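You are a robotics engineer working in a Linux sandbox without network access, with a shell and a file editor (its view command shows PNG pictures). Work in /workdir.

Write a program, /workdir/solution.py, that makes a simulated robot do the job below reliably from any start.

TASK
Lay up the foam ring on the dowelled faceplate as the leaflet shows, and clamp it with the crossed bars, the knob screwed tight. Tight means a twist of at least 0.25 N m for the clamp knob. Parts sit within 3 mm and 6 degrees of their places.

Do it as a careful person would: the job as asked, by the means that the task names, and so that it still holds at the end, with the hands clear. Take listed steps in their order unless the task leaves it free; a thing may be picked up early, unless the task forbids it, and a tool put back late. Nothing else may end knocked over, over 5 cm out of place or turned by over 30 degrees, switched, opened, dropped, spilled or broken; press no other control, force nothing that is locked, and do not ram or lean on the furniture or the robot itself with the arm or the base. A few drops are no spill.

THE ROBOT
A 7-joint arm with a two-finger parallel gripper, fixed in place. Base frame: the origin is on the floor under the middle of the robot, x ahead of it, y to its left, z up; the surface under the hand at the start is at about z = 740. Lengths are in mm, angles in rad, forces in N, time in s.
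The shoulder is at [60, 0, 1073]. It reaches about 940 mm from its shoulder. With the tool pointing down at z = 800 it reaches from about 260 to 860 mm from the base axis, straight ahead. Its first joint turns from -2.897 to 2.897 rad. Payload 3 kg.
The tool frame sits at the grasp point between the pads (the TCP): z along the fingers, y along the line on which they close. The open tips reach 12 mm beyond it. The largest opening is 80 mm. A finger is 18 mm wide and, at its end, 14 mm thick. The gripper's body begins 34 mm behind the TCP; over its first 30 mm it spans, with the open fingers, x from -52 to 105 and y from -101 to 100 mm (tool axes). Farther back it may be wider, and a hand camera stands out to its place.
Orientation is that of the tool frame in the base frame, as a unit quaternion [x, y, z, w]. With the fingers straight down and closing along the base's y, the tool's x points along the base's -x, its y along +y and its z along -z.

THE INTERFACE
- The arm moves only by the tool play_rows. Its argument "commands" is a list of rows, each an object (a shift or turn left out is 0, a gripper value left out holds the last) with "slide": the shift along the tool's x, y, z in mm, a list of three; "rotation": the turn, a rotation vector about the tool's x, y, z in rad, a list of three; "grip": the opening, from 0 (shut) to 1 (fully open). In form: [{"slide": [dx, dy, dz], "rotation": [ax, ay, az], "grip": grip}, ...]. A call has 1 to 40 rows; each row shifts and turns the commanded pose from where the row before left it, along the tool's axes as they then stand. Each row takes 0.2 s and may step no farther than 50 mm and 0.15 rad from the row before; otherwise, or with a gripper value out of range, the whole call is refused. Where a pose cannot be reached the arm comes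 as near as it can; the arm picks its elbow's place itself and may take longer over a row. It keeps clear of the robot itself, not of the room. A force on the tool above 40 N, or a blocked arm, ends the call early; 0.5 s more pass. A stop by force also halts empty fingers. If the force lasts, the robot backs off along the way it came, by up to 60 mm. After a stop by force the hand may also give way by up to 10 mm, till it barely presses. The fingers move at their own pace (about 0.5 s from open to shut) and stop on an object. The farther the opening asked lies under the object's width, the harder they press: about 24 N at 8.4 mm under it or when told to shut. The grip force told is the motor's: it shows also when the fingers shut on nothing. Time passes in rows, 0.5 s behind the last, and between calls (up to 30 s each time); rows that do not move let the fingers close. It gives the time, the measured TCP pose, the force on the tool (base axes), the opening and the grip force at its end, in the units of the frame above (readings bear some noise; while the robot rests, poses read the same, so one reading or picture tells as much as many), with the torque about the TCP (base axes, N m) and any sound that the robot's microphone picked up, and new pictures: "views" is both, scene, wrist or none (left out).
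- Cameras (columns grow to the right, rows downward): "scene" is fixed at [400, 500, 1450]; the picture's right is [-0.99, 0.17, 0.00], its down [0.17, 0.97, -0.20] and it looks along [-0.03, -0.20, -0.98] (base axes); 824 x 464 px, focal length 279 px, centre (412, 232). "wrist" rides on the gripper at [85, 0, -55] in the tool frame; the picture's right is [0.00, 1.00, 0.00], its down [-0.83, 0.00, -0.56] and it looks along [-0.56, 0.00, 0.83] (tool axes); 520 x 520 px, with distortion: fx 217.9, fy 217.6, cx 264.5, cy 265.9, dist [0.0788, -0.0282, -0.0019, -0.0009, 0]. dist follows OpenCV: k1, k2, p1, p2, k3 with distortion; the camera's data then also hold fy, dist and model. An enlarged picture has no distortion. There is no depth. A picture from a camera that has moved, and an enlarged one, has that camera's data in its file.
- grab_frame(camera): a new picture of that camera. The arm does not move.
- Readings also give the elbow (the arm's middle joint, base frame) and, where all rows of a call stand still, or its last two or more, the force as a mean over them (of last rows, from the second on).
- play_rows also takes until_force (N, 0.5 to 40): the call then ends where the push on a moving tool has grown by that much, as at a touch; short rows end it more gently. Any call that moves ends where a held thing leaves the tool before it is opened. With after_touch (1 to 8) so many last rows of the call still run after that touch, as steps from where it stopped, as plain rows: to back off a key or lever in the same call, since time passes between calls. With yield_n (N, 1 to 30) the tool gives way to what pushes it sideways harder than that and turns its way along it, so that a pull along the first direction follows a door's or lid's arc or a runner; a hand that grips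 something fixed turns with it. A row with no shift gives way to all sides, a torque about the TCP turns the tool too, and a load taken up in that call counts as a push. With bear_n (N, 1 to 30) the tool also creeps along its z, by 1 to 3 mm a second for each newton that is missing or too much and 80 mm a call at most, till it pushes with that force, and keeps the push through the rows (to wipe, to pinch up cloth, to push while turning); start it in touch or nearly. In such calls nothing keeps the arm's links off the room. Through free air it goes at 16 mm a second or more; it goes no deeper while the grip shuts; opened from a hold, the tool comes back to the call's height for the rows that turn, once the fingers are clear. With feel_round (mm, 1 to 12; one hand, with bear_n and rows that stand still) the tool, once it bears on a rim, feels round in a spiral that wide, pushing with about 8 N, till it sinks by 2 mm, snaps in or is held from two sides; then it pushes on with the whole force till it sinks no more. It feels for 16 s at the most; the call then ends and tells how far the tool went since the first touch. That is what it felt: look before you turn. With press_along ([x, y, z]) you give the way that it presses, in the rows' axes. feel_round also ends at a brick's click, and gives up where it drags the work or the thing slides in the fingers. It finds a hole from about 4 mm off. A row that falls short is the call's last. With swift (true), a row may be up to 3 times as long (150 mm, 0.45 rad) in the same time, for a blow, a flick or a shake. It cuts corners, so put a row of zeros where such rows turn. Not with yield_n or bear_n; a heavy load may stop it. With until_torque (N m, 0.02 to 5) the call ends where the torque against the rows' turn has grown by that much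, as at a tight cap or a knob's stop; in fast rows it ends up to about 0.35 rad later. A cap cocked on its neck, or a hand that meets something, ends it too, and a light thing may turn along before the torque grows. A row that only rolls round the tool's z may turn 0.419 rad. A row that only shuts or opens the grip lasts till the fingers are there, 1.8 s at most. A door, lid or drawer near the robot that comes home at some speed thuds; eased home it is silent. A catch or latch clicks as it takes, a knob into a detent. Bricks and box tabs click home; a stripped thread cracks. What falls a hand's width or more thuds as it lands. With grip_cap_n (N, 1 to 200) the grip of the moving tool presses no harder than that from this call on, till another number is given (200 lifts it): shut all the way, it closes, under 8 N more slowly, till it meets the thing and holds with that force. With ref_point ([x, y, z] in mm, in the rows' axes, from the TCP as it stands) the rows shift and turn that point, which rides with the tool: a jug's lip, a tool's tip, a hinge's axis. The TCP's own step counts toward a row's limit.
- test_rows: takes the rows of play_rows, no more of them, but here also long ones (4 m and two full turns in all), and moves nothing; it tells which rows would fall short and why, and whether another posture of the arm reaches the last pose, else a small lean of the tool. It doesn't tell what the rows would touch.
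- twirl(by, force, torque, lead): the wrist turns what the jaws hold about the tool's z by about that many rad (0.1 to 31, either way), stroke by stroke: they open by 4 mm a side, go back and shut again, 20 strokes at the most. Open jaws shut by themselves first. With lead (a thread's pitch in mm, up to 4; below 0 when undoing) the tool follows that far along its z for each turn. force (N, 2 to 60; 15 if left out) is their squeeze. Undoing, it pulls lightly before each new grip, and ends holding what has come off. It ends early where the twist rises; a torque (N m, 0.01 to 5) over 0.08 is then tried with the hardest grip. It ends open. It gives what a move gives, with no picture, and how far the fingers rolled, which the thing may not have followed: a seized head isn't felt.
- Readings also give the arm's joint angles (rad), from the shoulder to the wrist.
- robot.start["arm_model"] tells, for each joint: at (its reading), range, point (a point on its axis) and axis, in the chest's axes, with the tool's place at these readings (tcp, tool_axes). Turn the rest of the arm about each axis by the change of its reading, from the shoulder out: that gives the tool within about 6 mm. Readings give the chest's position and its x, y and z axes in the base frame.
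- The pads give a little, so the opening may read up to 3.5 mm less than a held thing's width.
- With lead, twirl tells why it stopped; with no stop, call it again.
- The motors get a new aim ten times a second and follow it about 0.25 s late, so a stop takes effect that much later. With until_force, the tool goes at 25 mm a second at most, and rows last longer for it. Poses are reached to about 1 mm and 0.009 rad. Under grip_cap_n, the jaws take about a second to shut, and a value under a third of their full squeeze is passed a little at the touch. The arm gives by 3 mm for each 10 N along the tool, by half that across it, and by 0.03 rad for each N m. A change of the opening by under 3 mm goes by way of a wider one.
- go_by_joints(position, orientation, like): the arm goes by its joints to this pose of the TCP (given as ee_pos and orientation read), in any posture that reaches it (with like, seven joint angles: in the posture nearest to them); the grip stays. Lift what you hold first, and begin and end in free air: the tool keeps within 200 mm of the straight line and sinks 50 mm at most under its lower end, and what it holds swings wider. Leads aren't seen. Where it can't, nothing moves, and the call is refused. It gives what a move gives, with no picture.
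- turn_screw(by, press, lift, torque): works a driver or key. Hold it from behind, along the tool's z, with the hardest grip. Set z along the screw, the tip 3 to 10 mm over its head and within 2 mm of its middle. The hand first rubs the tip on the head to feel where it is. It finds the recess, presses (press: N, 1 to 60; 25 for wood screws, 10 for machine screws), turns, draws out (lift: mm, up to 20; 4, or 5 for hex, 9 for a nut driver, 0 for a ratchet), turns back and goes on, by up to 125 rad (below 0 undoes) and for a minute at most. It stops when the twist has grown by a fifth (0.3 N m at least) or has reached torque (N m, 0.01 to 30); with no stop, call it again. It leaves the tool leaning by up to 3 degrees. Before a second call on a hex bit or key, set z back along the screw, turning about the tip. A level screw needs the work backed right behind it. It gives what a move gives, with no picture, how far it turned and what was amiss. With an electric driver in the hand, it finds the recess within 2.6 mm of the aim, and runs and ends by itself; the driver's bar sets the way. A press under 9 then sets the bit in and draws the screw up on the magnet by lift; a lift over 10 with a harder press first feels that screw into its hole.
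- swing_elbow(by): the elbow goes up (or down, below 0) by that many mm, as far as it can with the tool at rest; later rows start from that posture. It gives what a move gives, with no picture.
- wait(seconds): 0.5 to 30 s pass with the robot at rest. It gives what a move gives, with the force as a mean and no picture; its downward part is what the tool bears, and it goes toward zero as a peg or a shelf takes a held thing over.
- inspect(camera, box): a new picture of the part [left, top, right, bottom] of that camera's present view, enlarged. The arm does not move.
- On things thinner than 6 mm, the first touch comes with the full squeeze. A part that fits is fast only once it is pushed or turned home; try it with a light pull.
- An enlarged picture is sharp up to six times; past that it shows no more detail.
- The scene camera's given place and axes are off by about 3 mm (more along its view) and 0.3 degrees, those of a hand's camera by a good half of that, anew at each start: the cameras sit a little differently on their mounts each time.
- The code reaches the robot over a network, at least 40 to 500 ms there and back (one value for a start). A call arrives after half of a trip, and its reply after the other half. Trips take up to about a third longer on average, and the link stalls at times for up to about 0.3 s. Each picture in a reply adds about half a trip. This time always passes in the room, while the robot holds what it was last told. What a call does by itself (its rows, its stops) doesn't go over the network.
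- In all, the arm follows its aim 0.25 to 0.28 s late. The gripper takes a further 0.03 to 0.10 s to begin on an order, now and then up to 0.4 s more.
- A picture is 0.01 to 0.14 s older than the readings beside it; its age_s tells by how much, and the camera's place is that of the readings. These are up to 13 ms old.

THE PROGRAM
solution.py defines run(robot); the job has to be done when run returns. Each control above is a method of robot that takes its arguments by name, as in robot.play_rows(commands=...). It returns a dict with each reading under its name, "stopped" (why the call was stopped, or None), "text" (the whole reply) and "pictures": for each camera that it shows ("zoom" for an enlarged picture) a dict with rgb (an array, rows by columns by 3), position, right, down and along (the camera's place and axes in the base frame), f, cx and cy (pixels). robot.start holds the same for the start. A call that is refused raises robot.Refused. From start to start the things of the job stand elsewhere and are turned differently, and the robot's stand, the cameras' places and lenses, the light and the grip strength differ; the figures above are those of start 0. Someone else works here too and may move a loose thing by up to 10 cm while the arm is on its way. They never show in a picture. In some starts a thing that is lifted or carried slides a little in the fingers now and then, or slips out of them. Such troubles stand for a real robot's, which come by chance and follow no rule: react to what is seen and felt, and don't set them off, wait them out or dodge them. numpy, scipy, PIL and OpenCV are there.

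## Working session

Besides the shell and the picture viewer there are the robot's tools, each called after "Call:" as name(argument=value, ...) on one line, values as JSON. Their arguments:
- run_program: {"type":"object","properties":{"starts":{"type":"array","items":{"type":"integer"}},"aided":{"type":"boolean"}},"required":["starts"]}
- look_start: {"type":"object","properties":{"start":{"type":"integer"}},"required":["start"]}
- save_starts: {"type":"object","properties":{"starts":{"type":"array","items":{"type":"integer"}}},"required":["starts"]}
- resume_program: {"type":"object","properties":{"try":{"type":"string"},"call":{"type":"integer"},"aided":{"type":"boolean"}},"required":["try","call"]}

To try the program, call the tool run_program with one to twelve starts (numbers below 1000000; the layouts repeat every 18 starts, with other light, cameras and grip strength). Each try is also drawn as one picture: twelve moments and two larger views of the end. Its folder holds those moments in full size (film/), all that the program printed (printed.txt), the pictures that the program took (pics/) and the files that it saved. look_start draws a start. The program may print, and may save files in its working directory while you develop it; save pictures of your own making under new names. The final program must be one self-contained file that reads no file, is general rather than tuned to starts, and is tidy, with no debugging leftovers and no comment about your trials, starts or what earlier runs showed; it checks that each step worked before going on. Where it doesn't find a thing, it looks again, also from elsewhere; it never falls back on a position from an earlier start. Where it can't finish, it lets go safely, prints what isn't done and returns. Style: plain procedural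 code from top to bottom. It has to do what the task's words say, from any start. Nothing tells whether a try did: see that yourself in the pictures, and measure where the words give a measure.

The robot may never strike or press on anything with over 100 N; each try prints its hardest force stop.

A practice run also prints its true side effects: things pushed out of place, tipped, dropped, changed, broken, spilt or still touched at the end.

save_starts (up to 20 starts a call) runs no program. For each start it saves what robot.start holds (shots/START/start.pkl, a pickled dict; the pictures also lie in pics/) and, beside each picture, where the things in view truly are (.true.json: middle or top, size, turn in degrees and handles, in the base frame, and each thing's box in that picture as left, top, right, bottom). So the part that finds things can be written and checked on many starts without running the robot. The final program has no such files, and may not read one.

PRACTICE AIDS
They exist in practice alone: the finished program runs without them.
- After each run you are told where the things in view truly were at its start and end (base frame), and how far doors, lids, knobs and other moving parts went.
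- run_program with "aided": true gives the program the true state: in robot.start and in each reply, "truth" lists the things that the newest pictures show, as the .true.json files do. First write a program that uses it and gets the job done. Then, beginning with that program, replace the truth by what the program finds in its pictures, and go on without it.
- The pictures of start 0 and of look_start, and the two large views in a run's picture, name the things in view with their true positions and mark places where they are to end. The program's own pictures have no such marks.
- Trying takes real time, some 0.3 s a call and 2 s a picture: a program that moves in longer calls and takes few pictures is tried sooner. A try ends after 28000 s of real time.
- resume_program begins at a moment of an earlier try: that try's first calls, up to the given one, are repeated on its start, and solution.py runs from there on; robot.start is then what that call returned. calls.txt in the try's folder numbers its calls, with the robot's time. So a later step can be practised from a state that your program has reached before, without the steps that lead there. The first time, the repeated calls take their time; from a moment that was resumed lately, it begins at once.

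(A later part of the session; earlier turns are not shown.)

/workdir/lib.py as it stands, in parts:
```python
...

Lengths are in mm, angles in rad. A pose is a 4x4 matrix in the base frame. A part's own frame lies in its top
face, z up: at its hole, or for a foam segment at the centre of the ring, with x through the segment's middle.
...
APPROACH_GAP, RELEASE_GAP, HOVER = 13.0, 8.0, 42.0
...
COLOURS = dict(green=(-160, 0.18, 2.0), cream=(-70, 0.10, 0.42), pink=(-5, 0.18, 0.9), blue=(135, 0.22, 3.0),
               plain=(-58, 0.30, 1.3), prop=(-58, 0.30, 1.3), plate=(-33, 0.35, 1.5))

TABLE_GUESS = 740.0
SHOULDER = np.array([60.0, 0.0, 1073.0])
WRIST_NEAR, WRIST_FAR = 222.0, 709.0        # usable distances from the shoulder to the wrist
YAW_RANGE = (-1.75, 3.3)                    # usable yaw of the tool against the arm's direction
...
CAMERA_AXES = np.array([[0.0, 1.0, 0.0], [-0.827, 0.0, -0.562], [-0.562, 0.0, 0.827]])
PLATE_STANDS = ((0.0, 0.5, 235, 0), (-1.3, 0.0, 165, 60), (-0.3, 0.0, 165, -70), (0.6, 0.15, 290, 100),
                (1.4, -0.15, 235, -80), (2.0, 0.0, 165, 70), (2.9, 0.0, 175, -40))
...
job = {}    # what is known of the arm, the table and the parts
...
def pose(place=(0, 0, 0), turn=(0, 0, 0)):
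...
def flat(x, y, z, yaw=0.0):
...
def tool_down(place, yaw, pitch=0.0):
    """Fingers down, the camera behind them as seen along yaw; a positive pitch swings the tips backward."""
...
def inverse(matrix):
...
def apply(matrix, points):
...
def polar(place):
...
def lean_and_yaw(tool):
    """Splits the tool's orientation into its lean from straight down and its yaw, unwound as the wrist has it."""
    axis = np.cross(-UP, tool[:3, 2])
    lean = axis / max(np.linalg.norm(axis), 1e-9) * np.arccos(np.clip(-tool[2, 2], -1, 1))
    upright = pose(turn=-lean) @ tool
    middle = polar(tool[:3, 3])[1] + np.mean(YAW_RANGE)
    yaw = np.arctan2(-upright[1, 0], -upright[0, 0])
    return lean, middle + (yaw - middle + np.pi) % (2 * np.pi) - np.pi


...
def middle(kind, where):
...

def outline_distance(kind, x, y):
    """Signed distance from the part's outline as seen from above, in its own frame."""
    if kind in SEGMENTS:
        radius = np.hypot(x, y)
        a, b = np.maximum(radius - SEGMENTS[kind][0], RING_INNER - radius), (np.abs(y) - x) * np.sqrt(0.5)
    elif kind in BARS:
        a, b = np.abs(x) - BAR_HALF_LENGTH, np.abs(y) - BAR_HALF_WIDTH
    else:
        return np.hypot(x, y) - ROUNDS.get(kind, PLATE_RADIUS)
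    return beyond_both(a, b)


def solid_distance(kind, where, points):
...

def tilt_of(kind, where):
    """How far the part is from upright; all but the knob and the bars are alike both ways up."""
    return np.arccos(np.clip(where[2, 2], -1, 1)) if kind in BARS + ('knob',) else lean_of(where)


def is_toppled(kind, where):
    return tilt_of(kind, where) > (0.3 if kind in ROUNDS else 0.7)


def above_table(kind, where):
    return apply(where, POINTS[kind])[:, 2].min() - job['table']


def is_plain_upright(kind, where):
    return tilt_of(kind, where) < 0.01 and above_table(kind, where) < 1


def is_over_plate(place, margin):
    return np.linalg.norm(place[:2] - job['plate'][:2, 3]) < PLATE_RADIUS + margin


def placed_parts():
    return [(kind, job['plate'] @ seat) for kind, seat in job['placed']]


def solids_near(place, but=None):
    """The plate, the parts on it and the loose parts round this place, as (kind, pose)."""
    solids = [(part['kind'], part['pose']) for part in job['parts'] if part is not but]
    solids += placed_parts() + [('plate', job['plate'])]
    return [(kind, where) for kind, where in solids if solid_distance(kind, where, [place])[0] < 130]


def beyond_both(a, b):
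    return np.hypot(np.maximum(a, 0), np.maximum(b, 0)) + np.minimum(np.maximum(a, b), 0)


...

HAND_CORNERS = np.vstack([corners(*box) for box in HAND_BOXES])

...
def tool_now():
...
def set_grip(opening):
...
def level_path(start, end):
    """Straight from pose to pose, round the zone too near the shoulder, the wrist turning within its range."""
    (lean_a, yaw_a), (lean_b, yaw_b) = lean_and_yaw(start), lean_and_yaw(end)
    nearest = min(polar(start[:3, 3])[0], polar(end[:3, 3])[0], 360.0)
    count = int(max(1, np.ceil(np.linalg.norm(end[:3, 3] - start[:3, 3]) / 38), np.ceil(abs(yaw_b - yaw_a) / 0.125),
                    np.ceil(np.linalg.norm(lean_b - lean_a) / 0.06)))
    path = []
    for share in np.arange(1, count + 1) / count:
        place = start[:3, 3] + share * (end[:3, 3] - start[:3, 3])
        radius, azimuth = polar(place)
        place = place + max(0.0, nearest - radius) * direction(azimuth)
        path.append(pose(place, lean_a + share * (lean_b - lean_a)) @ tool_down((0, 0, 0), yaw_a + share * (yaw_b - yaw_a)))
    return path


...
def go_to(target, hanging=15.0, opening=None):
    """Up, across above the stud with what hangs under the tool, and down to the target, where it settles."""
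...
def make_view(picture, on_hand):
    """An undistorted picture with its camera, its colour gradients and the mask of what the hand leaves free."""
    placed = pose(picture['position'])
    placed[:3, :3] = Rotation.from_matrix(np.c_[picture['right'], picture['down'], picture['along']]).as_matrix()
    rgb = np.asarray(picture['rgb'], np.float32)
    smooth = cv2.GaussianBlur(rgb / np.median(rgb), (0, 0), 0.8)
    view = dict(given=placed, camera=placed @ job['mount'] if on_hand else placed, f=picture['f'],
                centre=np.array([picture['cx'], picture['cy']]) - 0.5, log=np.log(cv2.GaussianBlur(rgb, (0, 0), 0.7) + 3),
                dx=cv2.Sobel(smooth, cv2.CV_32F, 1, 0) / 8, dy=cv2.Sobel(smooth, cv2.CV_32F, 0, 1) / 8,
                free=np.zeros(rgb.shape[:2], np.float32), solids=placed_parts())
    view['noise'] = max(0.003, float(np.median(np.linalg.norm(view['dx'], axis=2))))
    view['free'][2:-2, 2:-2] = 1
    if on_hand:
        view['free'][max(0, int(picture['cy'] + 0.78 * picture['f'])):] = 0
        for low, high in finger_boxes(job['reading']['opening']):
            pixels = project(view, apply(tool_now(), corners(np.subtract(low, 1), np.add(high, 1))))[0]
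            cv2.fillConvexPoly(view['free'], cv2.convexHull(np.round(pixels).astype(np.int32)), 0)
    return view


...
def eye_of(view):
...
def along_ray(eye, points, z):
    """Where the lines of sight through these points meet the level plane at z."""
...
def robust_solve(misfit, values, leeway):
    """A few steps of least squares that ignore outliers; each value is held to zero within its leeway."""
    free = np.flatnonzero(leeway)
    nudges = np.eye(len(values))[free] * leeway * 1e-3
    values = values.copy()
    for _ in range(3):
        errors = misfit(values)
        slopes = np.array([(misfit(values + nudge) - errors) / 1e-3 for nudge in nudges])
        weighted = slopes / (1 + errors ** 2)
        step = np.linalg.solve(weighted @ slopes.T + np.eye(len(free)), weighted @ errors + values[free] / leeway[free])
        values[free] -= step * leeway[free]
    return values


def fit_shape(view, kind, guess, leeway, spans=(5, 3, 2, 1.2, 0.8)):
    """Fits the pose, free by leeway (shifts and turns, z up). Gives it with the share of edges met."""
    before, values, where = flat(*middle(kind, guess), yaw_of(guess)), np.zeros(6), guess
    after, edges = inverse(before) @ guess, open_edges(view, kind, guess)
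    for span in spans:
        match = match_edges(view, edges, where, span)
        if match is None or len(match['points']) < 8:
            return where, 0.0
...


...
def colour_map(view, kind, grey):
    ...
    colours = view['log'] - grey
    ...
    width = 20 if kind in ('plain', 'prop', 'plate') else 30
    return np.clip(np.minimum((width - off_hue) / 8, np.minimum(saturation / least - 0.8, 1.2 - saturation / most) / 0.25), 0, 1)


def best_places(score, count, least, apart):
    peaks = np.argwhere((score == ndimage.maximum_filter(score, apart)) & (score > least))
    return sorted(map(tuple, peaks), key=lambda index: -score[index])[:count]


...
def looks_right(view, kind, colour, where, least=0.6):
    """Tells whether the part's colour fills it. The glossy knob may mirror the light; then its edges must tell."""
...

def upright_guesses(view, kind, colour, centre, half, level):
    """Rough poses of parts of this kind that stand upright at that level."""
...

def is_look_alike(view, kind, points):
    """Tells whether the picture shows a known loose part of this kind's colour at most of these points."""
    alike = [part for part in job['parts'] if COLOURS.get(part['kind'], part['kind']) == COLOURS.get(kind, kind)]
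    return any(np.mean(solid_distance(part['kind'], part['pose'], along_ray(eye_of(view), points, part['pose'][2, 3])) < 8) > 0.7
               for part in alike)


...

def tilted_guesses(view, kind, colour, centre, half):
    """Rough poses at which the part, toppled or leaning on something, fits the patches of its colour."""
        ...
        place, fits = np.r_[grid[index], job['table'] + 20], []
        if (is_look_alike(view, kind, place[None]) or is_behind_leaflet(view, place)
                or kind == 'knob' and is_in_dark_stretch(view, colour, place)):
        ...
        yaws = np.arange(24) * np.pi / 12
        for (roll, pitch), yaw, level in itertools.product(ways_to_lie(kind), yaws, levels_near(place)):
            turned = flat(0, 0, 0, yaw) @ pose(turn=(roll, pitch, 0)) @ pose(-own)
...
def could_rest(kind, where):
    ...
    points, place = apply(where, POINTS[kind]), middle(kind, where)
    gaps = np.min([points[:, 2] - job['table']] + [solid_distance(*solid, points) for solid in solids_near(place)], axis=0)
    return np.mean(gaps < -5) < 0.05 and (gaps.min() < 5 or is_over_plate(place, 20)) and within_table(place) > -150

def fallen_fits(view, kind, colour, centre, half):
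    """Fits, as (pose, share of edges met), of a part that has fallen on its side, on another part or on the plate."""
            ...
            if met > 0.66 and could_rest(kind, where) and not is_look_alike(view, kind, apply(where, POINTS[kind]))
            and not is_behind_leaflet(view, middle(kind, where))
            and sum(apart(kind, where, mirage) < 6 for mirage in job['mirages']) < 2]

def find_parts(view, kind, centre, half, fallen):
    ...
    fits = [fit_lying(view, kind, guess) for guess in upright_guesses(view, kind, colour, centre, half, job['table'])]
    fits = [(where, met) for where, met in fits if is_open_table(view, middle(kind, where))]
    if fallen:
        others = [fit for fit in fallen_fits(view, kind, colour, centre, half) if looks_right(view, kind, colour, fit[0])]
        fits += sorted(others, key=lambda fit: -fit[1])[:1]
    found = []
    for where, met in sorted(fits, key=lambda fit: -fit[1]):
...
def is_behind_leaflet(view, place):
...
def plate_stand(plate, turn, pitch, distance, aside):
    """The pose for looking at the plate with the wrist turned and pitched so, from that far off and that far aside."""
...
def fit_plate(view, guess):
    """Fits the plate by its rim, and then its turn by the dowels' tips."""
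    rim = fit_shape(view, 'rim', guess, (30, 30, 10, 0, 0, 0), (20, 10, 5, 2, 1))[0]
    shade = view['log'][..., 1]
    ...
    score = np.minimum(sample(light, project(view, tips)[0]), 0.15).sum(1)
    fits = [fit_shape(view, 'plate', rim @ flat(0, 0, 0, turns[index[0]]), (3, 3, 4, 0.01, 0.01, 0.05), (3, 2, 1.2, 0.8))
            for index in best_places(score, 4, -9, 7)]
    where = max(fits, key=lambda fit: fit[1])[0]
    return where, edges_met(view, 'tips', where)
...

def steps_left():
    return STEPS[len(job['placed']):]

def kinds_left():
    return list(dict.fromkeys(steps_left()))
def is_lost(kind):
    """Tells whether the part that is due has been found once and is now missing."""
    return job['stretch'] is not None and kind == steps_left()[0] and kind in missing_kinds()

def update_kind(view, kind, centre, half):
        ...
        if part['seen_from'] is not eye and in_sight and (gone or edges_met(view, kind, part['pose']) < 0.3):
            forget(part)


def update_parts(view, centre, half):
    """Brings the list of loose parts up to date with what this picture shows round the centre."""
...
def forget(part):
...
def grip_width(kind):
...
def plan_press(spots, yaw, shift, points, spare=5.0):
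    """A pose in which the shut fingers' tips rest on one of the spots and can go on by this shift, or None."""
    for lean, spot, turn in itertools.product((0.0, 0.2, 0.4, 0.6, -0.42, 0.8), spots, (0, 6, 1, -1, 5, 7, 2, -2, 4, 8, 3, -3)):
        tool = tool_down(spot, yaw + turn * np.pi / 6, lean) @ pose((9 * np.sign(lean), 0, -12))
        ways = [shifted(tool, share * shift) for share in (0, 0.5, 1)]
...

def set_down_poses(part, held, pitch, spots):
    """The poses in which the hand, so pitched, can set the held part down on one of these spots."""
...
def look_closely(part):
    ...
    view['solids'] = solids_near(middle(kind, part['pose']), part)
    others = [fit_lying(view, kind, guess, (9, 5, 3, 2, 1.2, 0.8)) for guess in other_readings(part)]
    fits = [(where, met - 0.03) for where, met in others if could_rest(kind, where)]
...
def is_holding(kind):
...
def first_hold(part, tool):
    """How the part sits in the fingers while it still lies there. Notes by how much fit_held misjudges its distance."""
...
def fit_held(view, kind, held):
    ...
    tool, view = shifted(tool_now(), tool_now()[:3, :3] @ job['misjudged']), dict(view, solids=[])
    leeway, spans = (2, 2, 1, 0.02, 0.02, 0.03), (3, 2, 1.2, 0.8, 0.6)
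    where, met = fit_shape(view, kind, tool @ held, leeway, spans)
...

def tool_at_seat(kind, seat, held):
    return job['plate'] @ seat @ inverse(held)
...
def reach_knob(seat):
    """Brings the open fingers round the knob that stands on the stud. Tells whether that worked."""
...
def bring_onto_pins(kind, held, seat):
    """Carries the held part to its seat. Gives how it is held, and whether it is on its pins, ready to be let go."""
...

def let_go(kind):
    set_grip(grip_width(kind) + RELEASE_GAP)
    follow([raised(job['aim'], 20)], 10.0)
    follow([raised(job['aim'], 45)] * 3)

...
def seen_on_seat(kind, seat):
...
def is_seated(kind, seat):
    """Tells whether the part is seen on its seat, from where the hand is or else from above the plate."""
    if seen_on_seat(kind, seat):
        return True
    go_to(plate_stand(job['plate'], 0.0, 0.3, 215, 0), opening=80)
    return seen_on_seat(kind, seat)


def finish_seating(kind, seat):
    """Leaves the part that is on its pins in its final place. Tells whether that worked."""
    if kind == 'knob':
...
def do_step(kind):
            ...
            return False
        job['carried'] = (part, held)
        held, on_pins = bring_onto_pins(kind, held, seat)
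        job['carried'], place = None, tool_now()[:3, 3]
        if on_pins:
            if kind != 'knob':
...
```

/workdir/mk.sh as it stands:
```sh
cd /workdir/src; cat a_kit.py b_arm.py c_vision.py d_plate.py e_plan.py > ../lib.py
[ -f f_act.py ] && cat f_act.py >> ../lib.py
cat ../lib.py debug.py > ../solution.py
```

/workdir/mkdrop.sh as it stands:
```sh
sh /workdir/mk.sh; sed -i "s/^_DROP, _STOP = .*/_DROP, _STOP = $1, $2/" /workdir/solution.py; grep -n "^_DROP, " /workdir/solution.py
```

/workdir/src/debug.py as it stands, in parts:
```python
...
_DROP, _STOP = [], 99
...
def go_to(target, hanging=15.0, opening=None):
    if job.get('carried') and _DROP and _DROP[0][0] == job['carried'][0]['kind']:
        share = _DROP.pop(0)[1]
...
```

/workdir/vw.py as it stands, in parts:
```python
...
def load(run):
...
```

```bash
cd /workdir; python3 - <<'EOF'
import re
def sub(f,a,b):
    s=open(f).read(); assert s.count(a)==1,(f,a,s.count(a)); open(f,'w').write(s.replace(a,b))
def cut(f,name):
    s=open(f).read(); m=re.search(r'^def %s\(.*?\n\n\n'%name,s,re.S|re.M); open(f,'w').write(s[:m.start()]+s[m.end():]); return m.group(0)
def before(f,mark,text):
    sub(f,mark,text+mark)
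A,B,C,D,E,F=['src/%s.py'%n for n in ('a_kit','b_arm','c_vision','d_plate','e_plan','f_act')]
sub(A,'''Lengths are in mm, angles in rad. A pose''','''The hand's camera measures the plate and the parts by fitting their edges. Each part is then measured again from
near, picked up, measured in the fingers, lowered over its pins by touch and checked on its seat. A part that
slips out is looked for and, if it has toppled, stood up again.

Lengths are in mm, angles in rad. A pose''')
sub(A,'''    middle = polar(tool[:3, 3])[1] + np.mean(YAW_RANGE)
    yaw = np.arctan2(-upright[1, 0], -upright[0, 0])
    return lean, middle + (yaw - middle + np.pi) % (2 * np.pi) - np.pi
''','''    neutral = polar(tool[:3, 3])[1] + np.mean(YAW_RANGE)
    yaw = np.arctan2(-upright[1, 0], -upright[0, 0])
    return lean, neutral + (yaw - neutral + np.pi) % (2 * np.pi) - np.pi
''')
before(A,'def outline_distance',cut(A,'beyond_both'))
sub(A,'''def beyond_both(a, b):
''','''def beyond_both(a, b):
    """Signed distance from a corner whose two faces lie at the signed distances a and b."""
''')
# state helpers into a section of their own
moved=''.join(cut(A,n) for n in ('apart','tilt_of','is_toppled','above_table','is_plain_upright','is_over_plate','placed_parts','solids_near'))
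moved+=''.join(cut(D,n) for n in ('steps_left','kinds_left','missing_kinds','is_lost','forget'))
moved+=''.join(cut(E,n) for n in ('within_table',))
before(A,'def tilt_of' if False else 'HAND_CORNERS = ','')
s=open(A).read().rstrip('\n')+'\n\n\n# ---------------------------------------------------------------- what lies where\n\n'+moved
open(A,'w').write(s)
sub(B,'''        path.append(pose(place, lean_a + share * (lean_b - lean_a)) @ tool_down((0, 0, 0), yaw_a + share * (yaw_b - yaw_a)))
''','''        lean, yaw = lean_a + share * (lean_b - lean_a), yaw_a + share * (yaw_b - yaw_a)
        path.append(pose(place, lean) @ tool_down((0, 0, 0), yaw))
''')
sub(C,'''                centre=np.array([picture['cx'], picture['cy']]) - 0.5, log=np.log(cv2.GaussianBlur(rgb, (0, 0), 0.7) + 3),
''','''                centre=np.array([picture['cx'], picture['cy']]) - 0.5,
                log=np.log(cv2.GaussianBlur(rgb, (0, 0), 0.7) + 3),
''')
sub(C,'''    return np.clip(np.minimum((width - off_hue) / 8, np.minimum(saturation / least - 0.8, 1.2 - saturation / most) / 0.25), 0, 1)
''','''    in_range = np.minimum(saturation / least - 0.8, 1.2 - saturation / most) / 0.25
    return np.clip(np.minimum((width - off_hue) / 8, in_range), 0, 1)
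''')
sub(C,'''    alike = [part for part in job['parts'] if COLOURS.get(part['kind'], part['kind']) == COLOURS.get(kind, kind)]
    return any(np.mean(solid_distance(part['kind'], part['pose'], along_ray(eye_of(view), points, part['pose'][2, 3])) < 8) > 0.7
               for part in alike)
''','''    for part in job['parts']:
        if COLOURS.get(part['kind'], part['kind']) == COLOURS.get(kind, kind):
            on_top = along_ray(eye_of(view), points, part['pose'][2, 3])
            if np.mean(solid_distance(part['kind'], part['pose'], on_top) < 8) > 0.7:
                return True
    return False
''')
sub(C,'''    gaps = np.min([points[:, 2] - job['table']] + [solid_distance(*solid, points) for solid in solids_near(place)], axis=0)
''','''    gaps = points[:, 2] - job['table']
    for solid in solids_near(place):
        gaps = np.minimum(gaps, solid_distance(*solid, points))
''')
sub(C,'''        others = [fit for fit in fallen_fits(view, kind, colour, centre, half) if looks_right(view, kind, colour, fit[0])]
        fits += sorted(others, key=lambda fit: -fit[1])[:1]
''','''        fits += sorted(fallen_fits(view, kind, colour, centre, half), key=lambda fit: -fit[1])[:1]
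''')
sub(C,'''            and not is_behind_leaflet(view, middle(kind, where))
''','''            and not is_behind_leaflet(view, middle(kind, where)) and looks_right(view, kind, colour, where)
''')
sub(C,'''def best_places(score, count, least, apart):
    peaks = np.argwhere((score == ndimage.maximum_filter(score, apart)) & (score > least))''','''def best_places(score, count, least, window):
    peaks = np.argwhere((score == ndimage.maximum_filter(score, window)) & (score > least))''')
before(C,'def upright_guesses',''.join(cut(C,n) for n in ('is_behind_leaflet','is_open_table','overlap')))
before(C,'def tilted_guesses',cut(C,'levels_near'))
sub(D,'''    fits = [fit_shape(view, 'plate', rim @ flat(0, 0, 0, turns[index[0]]), (3, 3, 4, 0.01, 0.01, 0.05), (3, 2, 1.2, 0.8))
            for index in best_places(score, 4, -9, 7)]
''','''    fits = [fit_shape(view, 'plate', rim @ flat(0, 0, 0, turns[index]), (3, 3, 4, 0.01, 0.01, 0.05), FINE_SPANS)
            for index in best_places(score, 4, -9, 7)]
''')
sub(E,'''    for lean, spot, turn in itertools.product((0.0, 0.2, 0.4, 0.6, -0.42, 0.8), spots, (0, 6, 1, -1, 5, 7, 2, -2, 4, 8, 3, -3)):
        tool = tool_down(spot, yaw + turn * np.pi / 6, lean) @''','''    leans, turns = (0.0, 0.2, 0.4, 0.6, -0.42, 0.8), np.radians((0, 180, 30, -30, 150, 210, 60, -60, 120, 240, 90, -90))
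    for lean, spot, turn in itertools.product(leans, spots, turns):
        tool = tool_down(spot, yaw + turn, lean) @''')
for f in (C,D,F):
    s=open(f).read()
    s=s.replace('(9, 5, 3, 2, 1.2, 0.8)','(9,) + SPANS').replace('spans=(5, 3, 2, 1.2, 0.8)','spans=SPANS').replace('(3, 2, 1.2, 0.8, 0.6)','FINE_SPANS + (0.6,)').replace('(3, 2, 1.2, 0.8)','FINE_SPANS').replace('(20, 10, 5, 2, 1)','WIDE_SPANS')
    open(f,'w').write(s)
sub(A,'''
TABLE_GUESS = 740.0
''','''# How far to each side of an expected edge the picture is searched, round by round of a fit.
WIDE_SPANS, SPANS, FINE_SPANS = (20, 10, 5, 2, 1), (5, 3, 2, 1.2, 0.8), (3, 2, 1.2, 0.8)

TABLE_GUESS = 740.0
''')
s=open(F).read()
s=s.replace('def tool_at_seat(kind, seat, held)','def tool_at_seat(seat, held)').replace('tool_at_seat(kind, seat, held)','tool_at_seat(seat, held)')
open(F,'w').write(s)
# what is carried is noted from the pick till the fingers open
sub(F,'''            forget(part)
            return first_hold(part, tool)
''','''            forget(part)
            job['carried'] = (part, inverse(grasp))
            return first_hold(part, tool)
''')
sub(F,'''def let_go(kind):
    set_grip(grip_width(kind) + RELEASE_GAP)
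''','''def let_go(kind):
    job['carried'] = None
    set_grip(grip_width(kind) + RELEASE_GAP)
''')
sub(F,'''        job['carried'] = (part, held)
        held, on_pins = bring_onto_pins(kind, held, seat)
        job['carried'], place = None, tool_now()[:3, 3]
''','''        held, on_pins = bring_onto_pins(kind, held, seat)
        place = tool_now()[:3, 3]
''')
sub(F,'''    for _ in range(3):
        if not is_holding('knob') and not reach_knob(seat):''','''    job['carried'] = None
    for _ in range(3):
        if not is_holding('knob') and not reach_knob(seat):''')
before(F,'def set_down',cut(F,'let_go'))
sub(F,'''    if seen_on_seat(kind, seat):
        return True
    go_to(plate_stand(job['plate'], 0.0, 0.3, 215, 0), opening=80)
    return seen_on_seat(kind, seat)
''','''    if seen_on_seat(kind, seat):
        return True
    for stand in CHECK_STANDS:
        go_to(plate_stand(job['plate'], *stand), opening=80)
        if seen_on_seat(kind, seat):
            return True
    return False
''')
sub(F,"    go_to(plate_stand(job['plate'], 0.0, 0.3, 215, 0), opening=80)\n","    go_to(plate_stand(job['plate'], *CHECK_STANDS[0]), opening=80)\n")
sub(A,'''PLATE_STANDS = (''','''# Where the hand looks at the plate from: the wrist's turn, its pitch, the distance and how far aside.
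CHECK_STANDS = ((0.0, 0.3, 215, 0), (2.0, 0.0, 215, 0))
PLATE_STANDS = (''')
sub(F,"from where the hand is or else from above the plate.","from where the hand is or else from elsewhere.")
s=open('src/debug.py').read()
s=s.replace("    if job.get('carried') and _DROP and _DROP[0][0] == job['carried'][0]['kind']:","    if job.get('carried') and _DROP and _DROP[0][0] == job['carried'][0]['kind'] and _sys._getframe(1).f_code.co_name == 'bring_onto_pins':")
open('src/debug.py','w').write(s)
EOF
sh mk.sh; python3 lint.py; sed -n 1,62p lib.py; grep -n "^def \|^# ---" lib.py | awk -F'[ (:]' '{printf "%s ", ($2=="def"?$3:"\n##")}'
```

```text
unused []
1671 lines
"""Lay up the foam ring on the dowelled faceplate and clamp it, in the leaflet's order.

The hand's camera measures the plate and the parts by fitting their edges. Each part is then measured again from
near, picked up, measured in the fingers, lowered over its pins by touch and checked on its seat. A part that
slips out is looked for and, if it has toppled, stood up again.

Lengths are in mm, angles in rad. A pose is a 4x4 matrix in the base frame. A part's own frame lies in its top
face, z up: at its hole, or for a foam segment at the centre of the ring, with x through the segment's middle.
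"""
import itertools

import cv2
import numpy as np
from scipy import ndimage
from scipy.spatial import KDTree
from scipy.spatial.transform import Rotation

# ---------------------------------------------------------------- the kit and the robot

STEPS = ['prop'] + ['green'] * 4 + ['cream'] * 4 + ['pink'] * 4 + ['plain', 'blue', 'washer', 'knob']
SEGMENTS = {'green': (109.0, 30.0), 'cream': (105.0, 15.0), 'pink': (101.0, 30.0)}    # outer radius, holes' degrees
ROUNDS = {'prop': 17.0, 'washer': 16.0, 'knob': 22.0}                                 # outer radius
BARS = ('plain', 'blue')
HEIGHT = dict(prop=75.0, green=25.0, cream=25.0, pink=25.0, plain=20.0, blue=20.0, washer=10.0, knob=28.0,
              plate=21.0)
SEAT = dict(prop=75.0, green=25.0, cream=50.0, pink=75.0, plain=95.0, blue=95.0, washer=105.0, knob=133.0)
RING_INNER, SEGMENT_HOLE, STUD_HOLE, KNOB_HUB, KNOB_STAR = 63.1, 4.8, 5.8, 11.0, 16.0
BAR_HALF_LENGTH, BAR_HALF_WIDTH, NOTCH_HALF = 100.0, 17.0, 17.9
PLATE_RADIUS, PLATE_HEIGHT, DOWEL_HEIGHT, STUD_HEIGHT = 120.0, 21.0, 90.0, 122.5
LEAFLET_HALF, LEAFLET_SLOPE = 214.0, 0.42
DOWEL_ANGLES = np.radians([quarter + side for quarter in (0, 90, 180, 270) for side in (-15, 15)])
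DOWELS = 84.1 * np.c_[np.cos(DOWEL_ANGLES), np.sin(DOWEL_ANGLES)]
GRASP_HEIGHT = dict(prop=-7.0, green=-3.0, cream=-3.0, pink=-3.0, plain=-2.0, blue=-2.0, washer=3.5, knob=-6.0)
PITCHES = (0.0, -0.12, 0.12, -0.25, 0.25, 0.4)
SIDE_PITCHES = (-0.2, -0.3, -0.4, 0.8, 0.88, -0.1, 0.0, 0.7, 0.6, 0.15, 0.3, 0.45)
STEADY = dict(prop=0.22, washer=0.6, knob=0.3)      # tilt from which a part rocks upright by itself
APPROACH_GAP, RELEASE_GAP, HOVER = 13.0, 8.0, 42.0
NUDGES = ((0, 0), (0.9, 0.5), (-0.9, -0.5), (-0.5, 0.9), (0.5, -0.9))
THREAD_PITCH, KNOB_TORQUE = 1.5, 0.45

# Hue (degrees) and range of saturation in the plane of log(R/G), log(B/G), against the grey of the table.
COLOURS = dict(green=(-160, 0.18, 2.0), cream=(-70, 0.10, 0.42), pink=(-5, 0.18, 0.9), blue=(135, 0.22, 3.0),
               plain=(-58, 0.30, 1.3), prop=(-58, 0.30, 1.3), plate=(-33, 0.35, 1.5))
# How far to each side of an expected edge the picture is searched, round by round of a fit.
WIDE_SPANS, SPANS, FINE_SPANS = (20, 10, 5, 2, 1), (5, 3, 2, 1.2, 0.8), (3, 2, 1.2, 0.8)

TABLE_GUESS = 740.0
SHOULDER = np.array([60.0, 0.0, 1073.0])
WRIST_NEAR, WRIST_FAR = 222.0, 709.0        # usable distances from the shoulder to the wrist
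YAW_RANGE = (-1.75, 3.3)                    # usable yaw of the tool against the arm's direction
CAMERA_PLACE = np.array([85.0, -1.0, -55.5])
CAMERA_AXES = np.array([[0.0, 1.0, 0.0], [-0.827, 0.0, -0.562], [-0.562, 0.0, 0.827]])
# Where the hand looks at the plate from: the wrist's turn, its pitch, the distance and how far aside.
CHECK_STANDS = ((0.0, 0.3, 215, 0), (2.0, 0.0, 215, 0))
PLATE_STANDS = ((0.0, 0.5, 235, 0), (-1.3, 0.0, 165, 60), (-0.3, 0.0, 165, -70), (0.6, 0.15, 290, 100),
                (1.4, -0.15, 235, -80), (2.0, 0.0, 165, 70), (2.9, 0.0, 175, -40))
UP = np.array([0.0, 0.0, 1.0])

job = {}    # what is known of the arm, the table and the parts


# ---------------------------------------------------------------- poses

## 
## pose flat tool_down shifted raised at_height inverse apply turn_of angle_between yaw_of lean_of backed direction polar lean_and_yaw wrist_turn wrist_of in_reach 
## own_middle middle beyond_both outline_distance solid_distance arc_edge line_edge hole_edge side_edges segment_edges bar_edges round_edges face_points finger_boxes corners 
## apart tilt_of is_toppled above_table is_plain_upright is_over_plate placed_parts solids_near steps_left kinds_left missing_kinds is_lost forget within_table 
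## tool_now is_at note rows_between follow set_grip level_path travel_height go_to 
## make_view take_view surroundings project eye_of along_ray sample on_plane make_grid 
## open_edges match_edges edge_misfit robust_solve fit_shape edges_met fit_lying turned_over 
## grey_of colour_map best_places outline_guesses ring_guesses colour_share looks_right is_in_dark_stretch is_behind_leaflet is_open_table overlap upright_guesses is_look_alike ways_to_lie levels_near tilted_guesses could_rest fallen_fits find_parts find_leaflet 
## plate_guesses plate_stand fit_plate calibrate measure_plate look_over locate_plate follow_plate update_kind update_parts survey 
## stack_points everything_but obstacles hand_clearance grip_width grasps free_seats seat_for room_to_pick plan_pick slide_is_free press_spots plan_press side_grasps on_table righting_pitch free_spots set_down_poses plan_righting plan_moving pick_cost plan_slide 
## creep other_readings look_closely distrust search_near slide slide_free descend has_slipped is_holding first_hold pick let_go set_down stand_up 
## entry_height release_height slid_poses fit_held plate_in_place tool_at_seat line_up lower_onto_pins set_on_thread turn_knob reach_knob screw_tight sits_well bring_onto_pins put_back ease_outward settle seen_on_seat is_seated finish_seating fetch fell_on_pins do_step look_round run 
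```

```bash
cd /workdir; ls shots | tr '\n' ' '; python3 - <<'EOF'
import pickle,glob,numpy as np
from lib import *
np.set_printoptions(precision=2,suppress=True,linewidth=200)
for f in sorted(glob.glob('shots/*/start.pkl'))[:40]:
    S=pickle.load(open(f,'rb')); job['reading']=S; t=tool_now(); p=S['pictures']['wrist']
    print(f[6:-10],apply(inverse(t),p['position']),t[:3,:3].T@p['along'],round(p['f'],1),round(p['cx'],1),round(p['cy'],1),np.array(S['chest position'])+S['arm_model']['point'][0],S['ee_pos'],S['pictures']['scene']['position'])
EOF
```

```text
0 1 10 11 12 13 14 15 16 17 2 3 4 5 6 7 8 9 0 [ 84.7  -1.  -55.3] [-0.56  0.    0.83] 217.9 264.5 265.9 [  60.1    0.1 1072.9] [237.0, 355.5, 1045.1] [ 400.  500. 1450.]
1 [ 85.6   0.3 -55.5] [-0.56  0.    0.83] 217.9 264.5 265.9 [  60.     0.1 1073. ] [373.0, 310.0, 1045.6] [ 400. -650. 1450.]
10 [ 85.4   0.  -55.3] [-0.56 -0.    0.83] 217.9 264.5 265.9 [  60.    0. 1073.] [476.6, 87.8, 1003.2] [ 400.  650. 1290.]
11 [ 84.6   0.9 -55.7] [-0.56 -0.    0.83] 217.9 264.5 265.9 [  60.     0.  1072.8] [354.1, 163.0, 1093.3] [ 220. -500. 1450.]
12 [ 85.5   0.7 -55.5] [-0.56 -0.    0.83] 217.9 264.5 265.9 [  60.    0. 1073.] [384.7, -158.2, 1013.9] [  50. -650. 1290.]
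13 [ 84.8   0.5 -55.4] [-0.56  0.    0.83] 217.9 264.5 265.9 [  60.     0.2 1072.9] [420.3, 102.7, 1017.3] [  50.  650. 1450.]
14 [ 84.6  -0.8 -55.7] [-0.56  0.    0.83] 217.9 264.5 265.9 [  60.     0.  1072.8] [484.7, -23.1, 994.9] [  50.  500. 1450.]
15 [ 85.1  -0.7 -55.5] [-0.56  0.    0.83] 217.9 264.5 265.9 [  60.     0.1 1072.9] [100.8, 361.2, 1055.7] [ 220. -500. 1450.]
16 [ 85.8   -0.33 -55.6 ] [-0.56 -0.    0.83] 217.9 264.5 265.9 [  60.     0.  1073.1] [371.0, -174.7, 1025.4] [ 400. -500. 1450.]
17 [ 84.3  -0.7 -55.4] [-0.56  0.    0.83] 217.9 264.5 265.9 [  60.     0.  1073.1] [449.9, 290.4, 984.7] [ 400. -500. 1450.]
2 [ 84.6  -0.6 -55.4] [-0.56  0.    0.83] 217.9 264.5 265.9 [  59.9   -0.1 1073.1] [400.8, 88.8, 1062.4] [ 400. -650. 1290.]
3 [ 85.4  -0.6 -55.4] [-0.56  0.    0.83] 217.9 264.5 265.9 [  60.     0.1 1073. ] [291.4, 437.7, 1003.0] [ 220. -500. 1450.]
4 [ 84.4   0.  -55.2] [-0.56 -0.    0.83] 217.9 264.5 265.9 [  60.     0.1 1073. ] [555.7, 12.3, 1068.6] [  50. -500. 1290.]
5 [ 85.1   0.6 -55.5] [-0.56 -0.    0.83] 217.9 264.5 265.9 [  59.9   -0.1 1073. ] [400.1, 30.1, 1080.4] [ 220. -500. 1290.]
6 [ 84.9   0.5 -55.1] [-0.56 -0.    0.83] 217.9 264.5 265.9 [  60.     0.1 1073. ] [426.5, -96.4, 1015.7] [ 400. -650. 1290.]
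7 [ 85.4   0.4 -55.4] [-0.56 -0.    0.83] 217.9 264.5 265.9 [  59.9    0.1 1073. ] [558.0, -26.0, 1052.6] [ 220. -500. 1450.]
8 [ 84.    0.  -55.5] [-0.56  0.    0.83] 217.9 264.5 265.9 [  59.9    0.  1072.9] [490.9, -115.1, 1080.6] [  50.  500. 1290.]
9 [ 84.5  -0.4 -55. ] [-0.56 -0.    0.83] 217.9 264.5 265.9 [  60.    -0.1 1073.1] [522.8, -84.7, 1091.1] [ 400. -500. 1290.]
```

```bash
cd /workdir; sed -i 's/^CAMERA_PLACE = .*/CAMERA_PLACE = np.array([85.0, 0.0, -55.0])/' src/a_kit.py; sh mkdrop.sh "[]" 99; cp -r src src_bak5
```

```text
1748:_DROP, _STOP = [], 99
```

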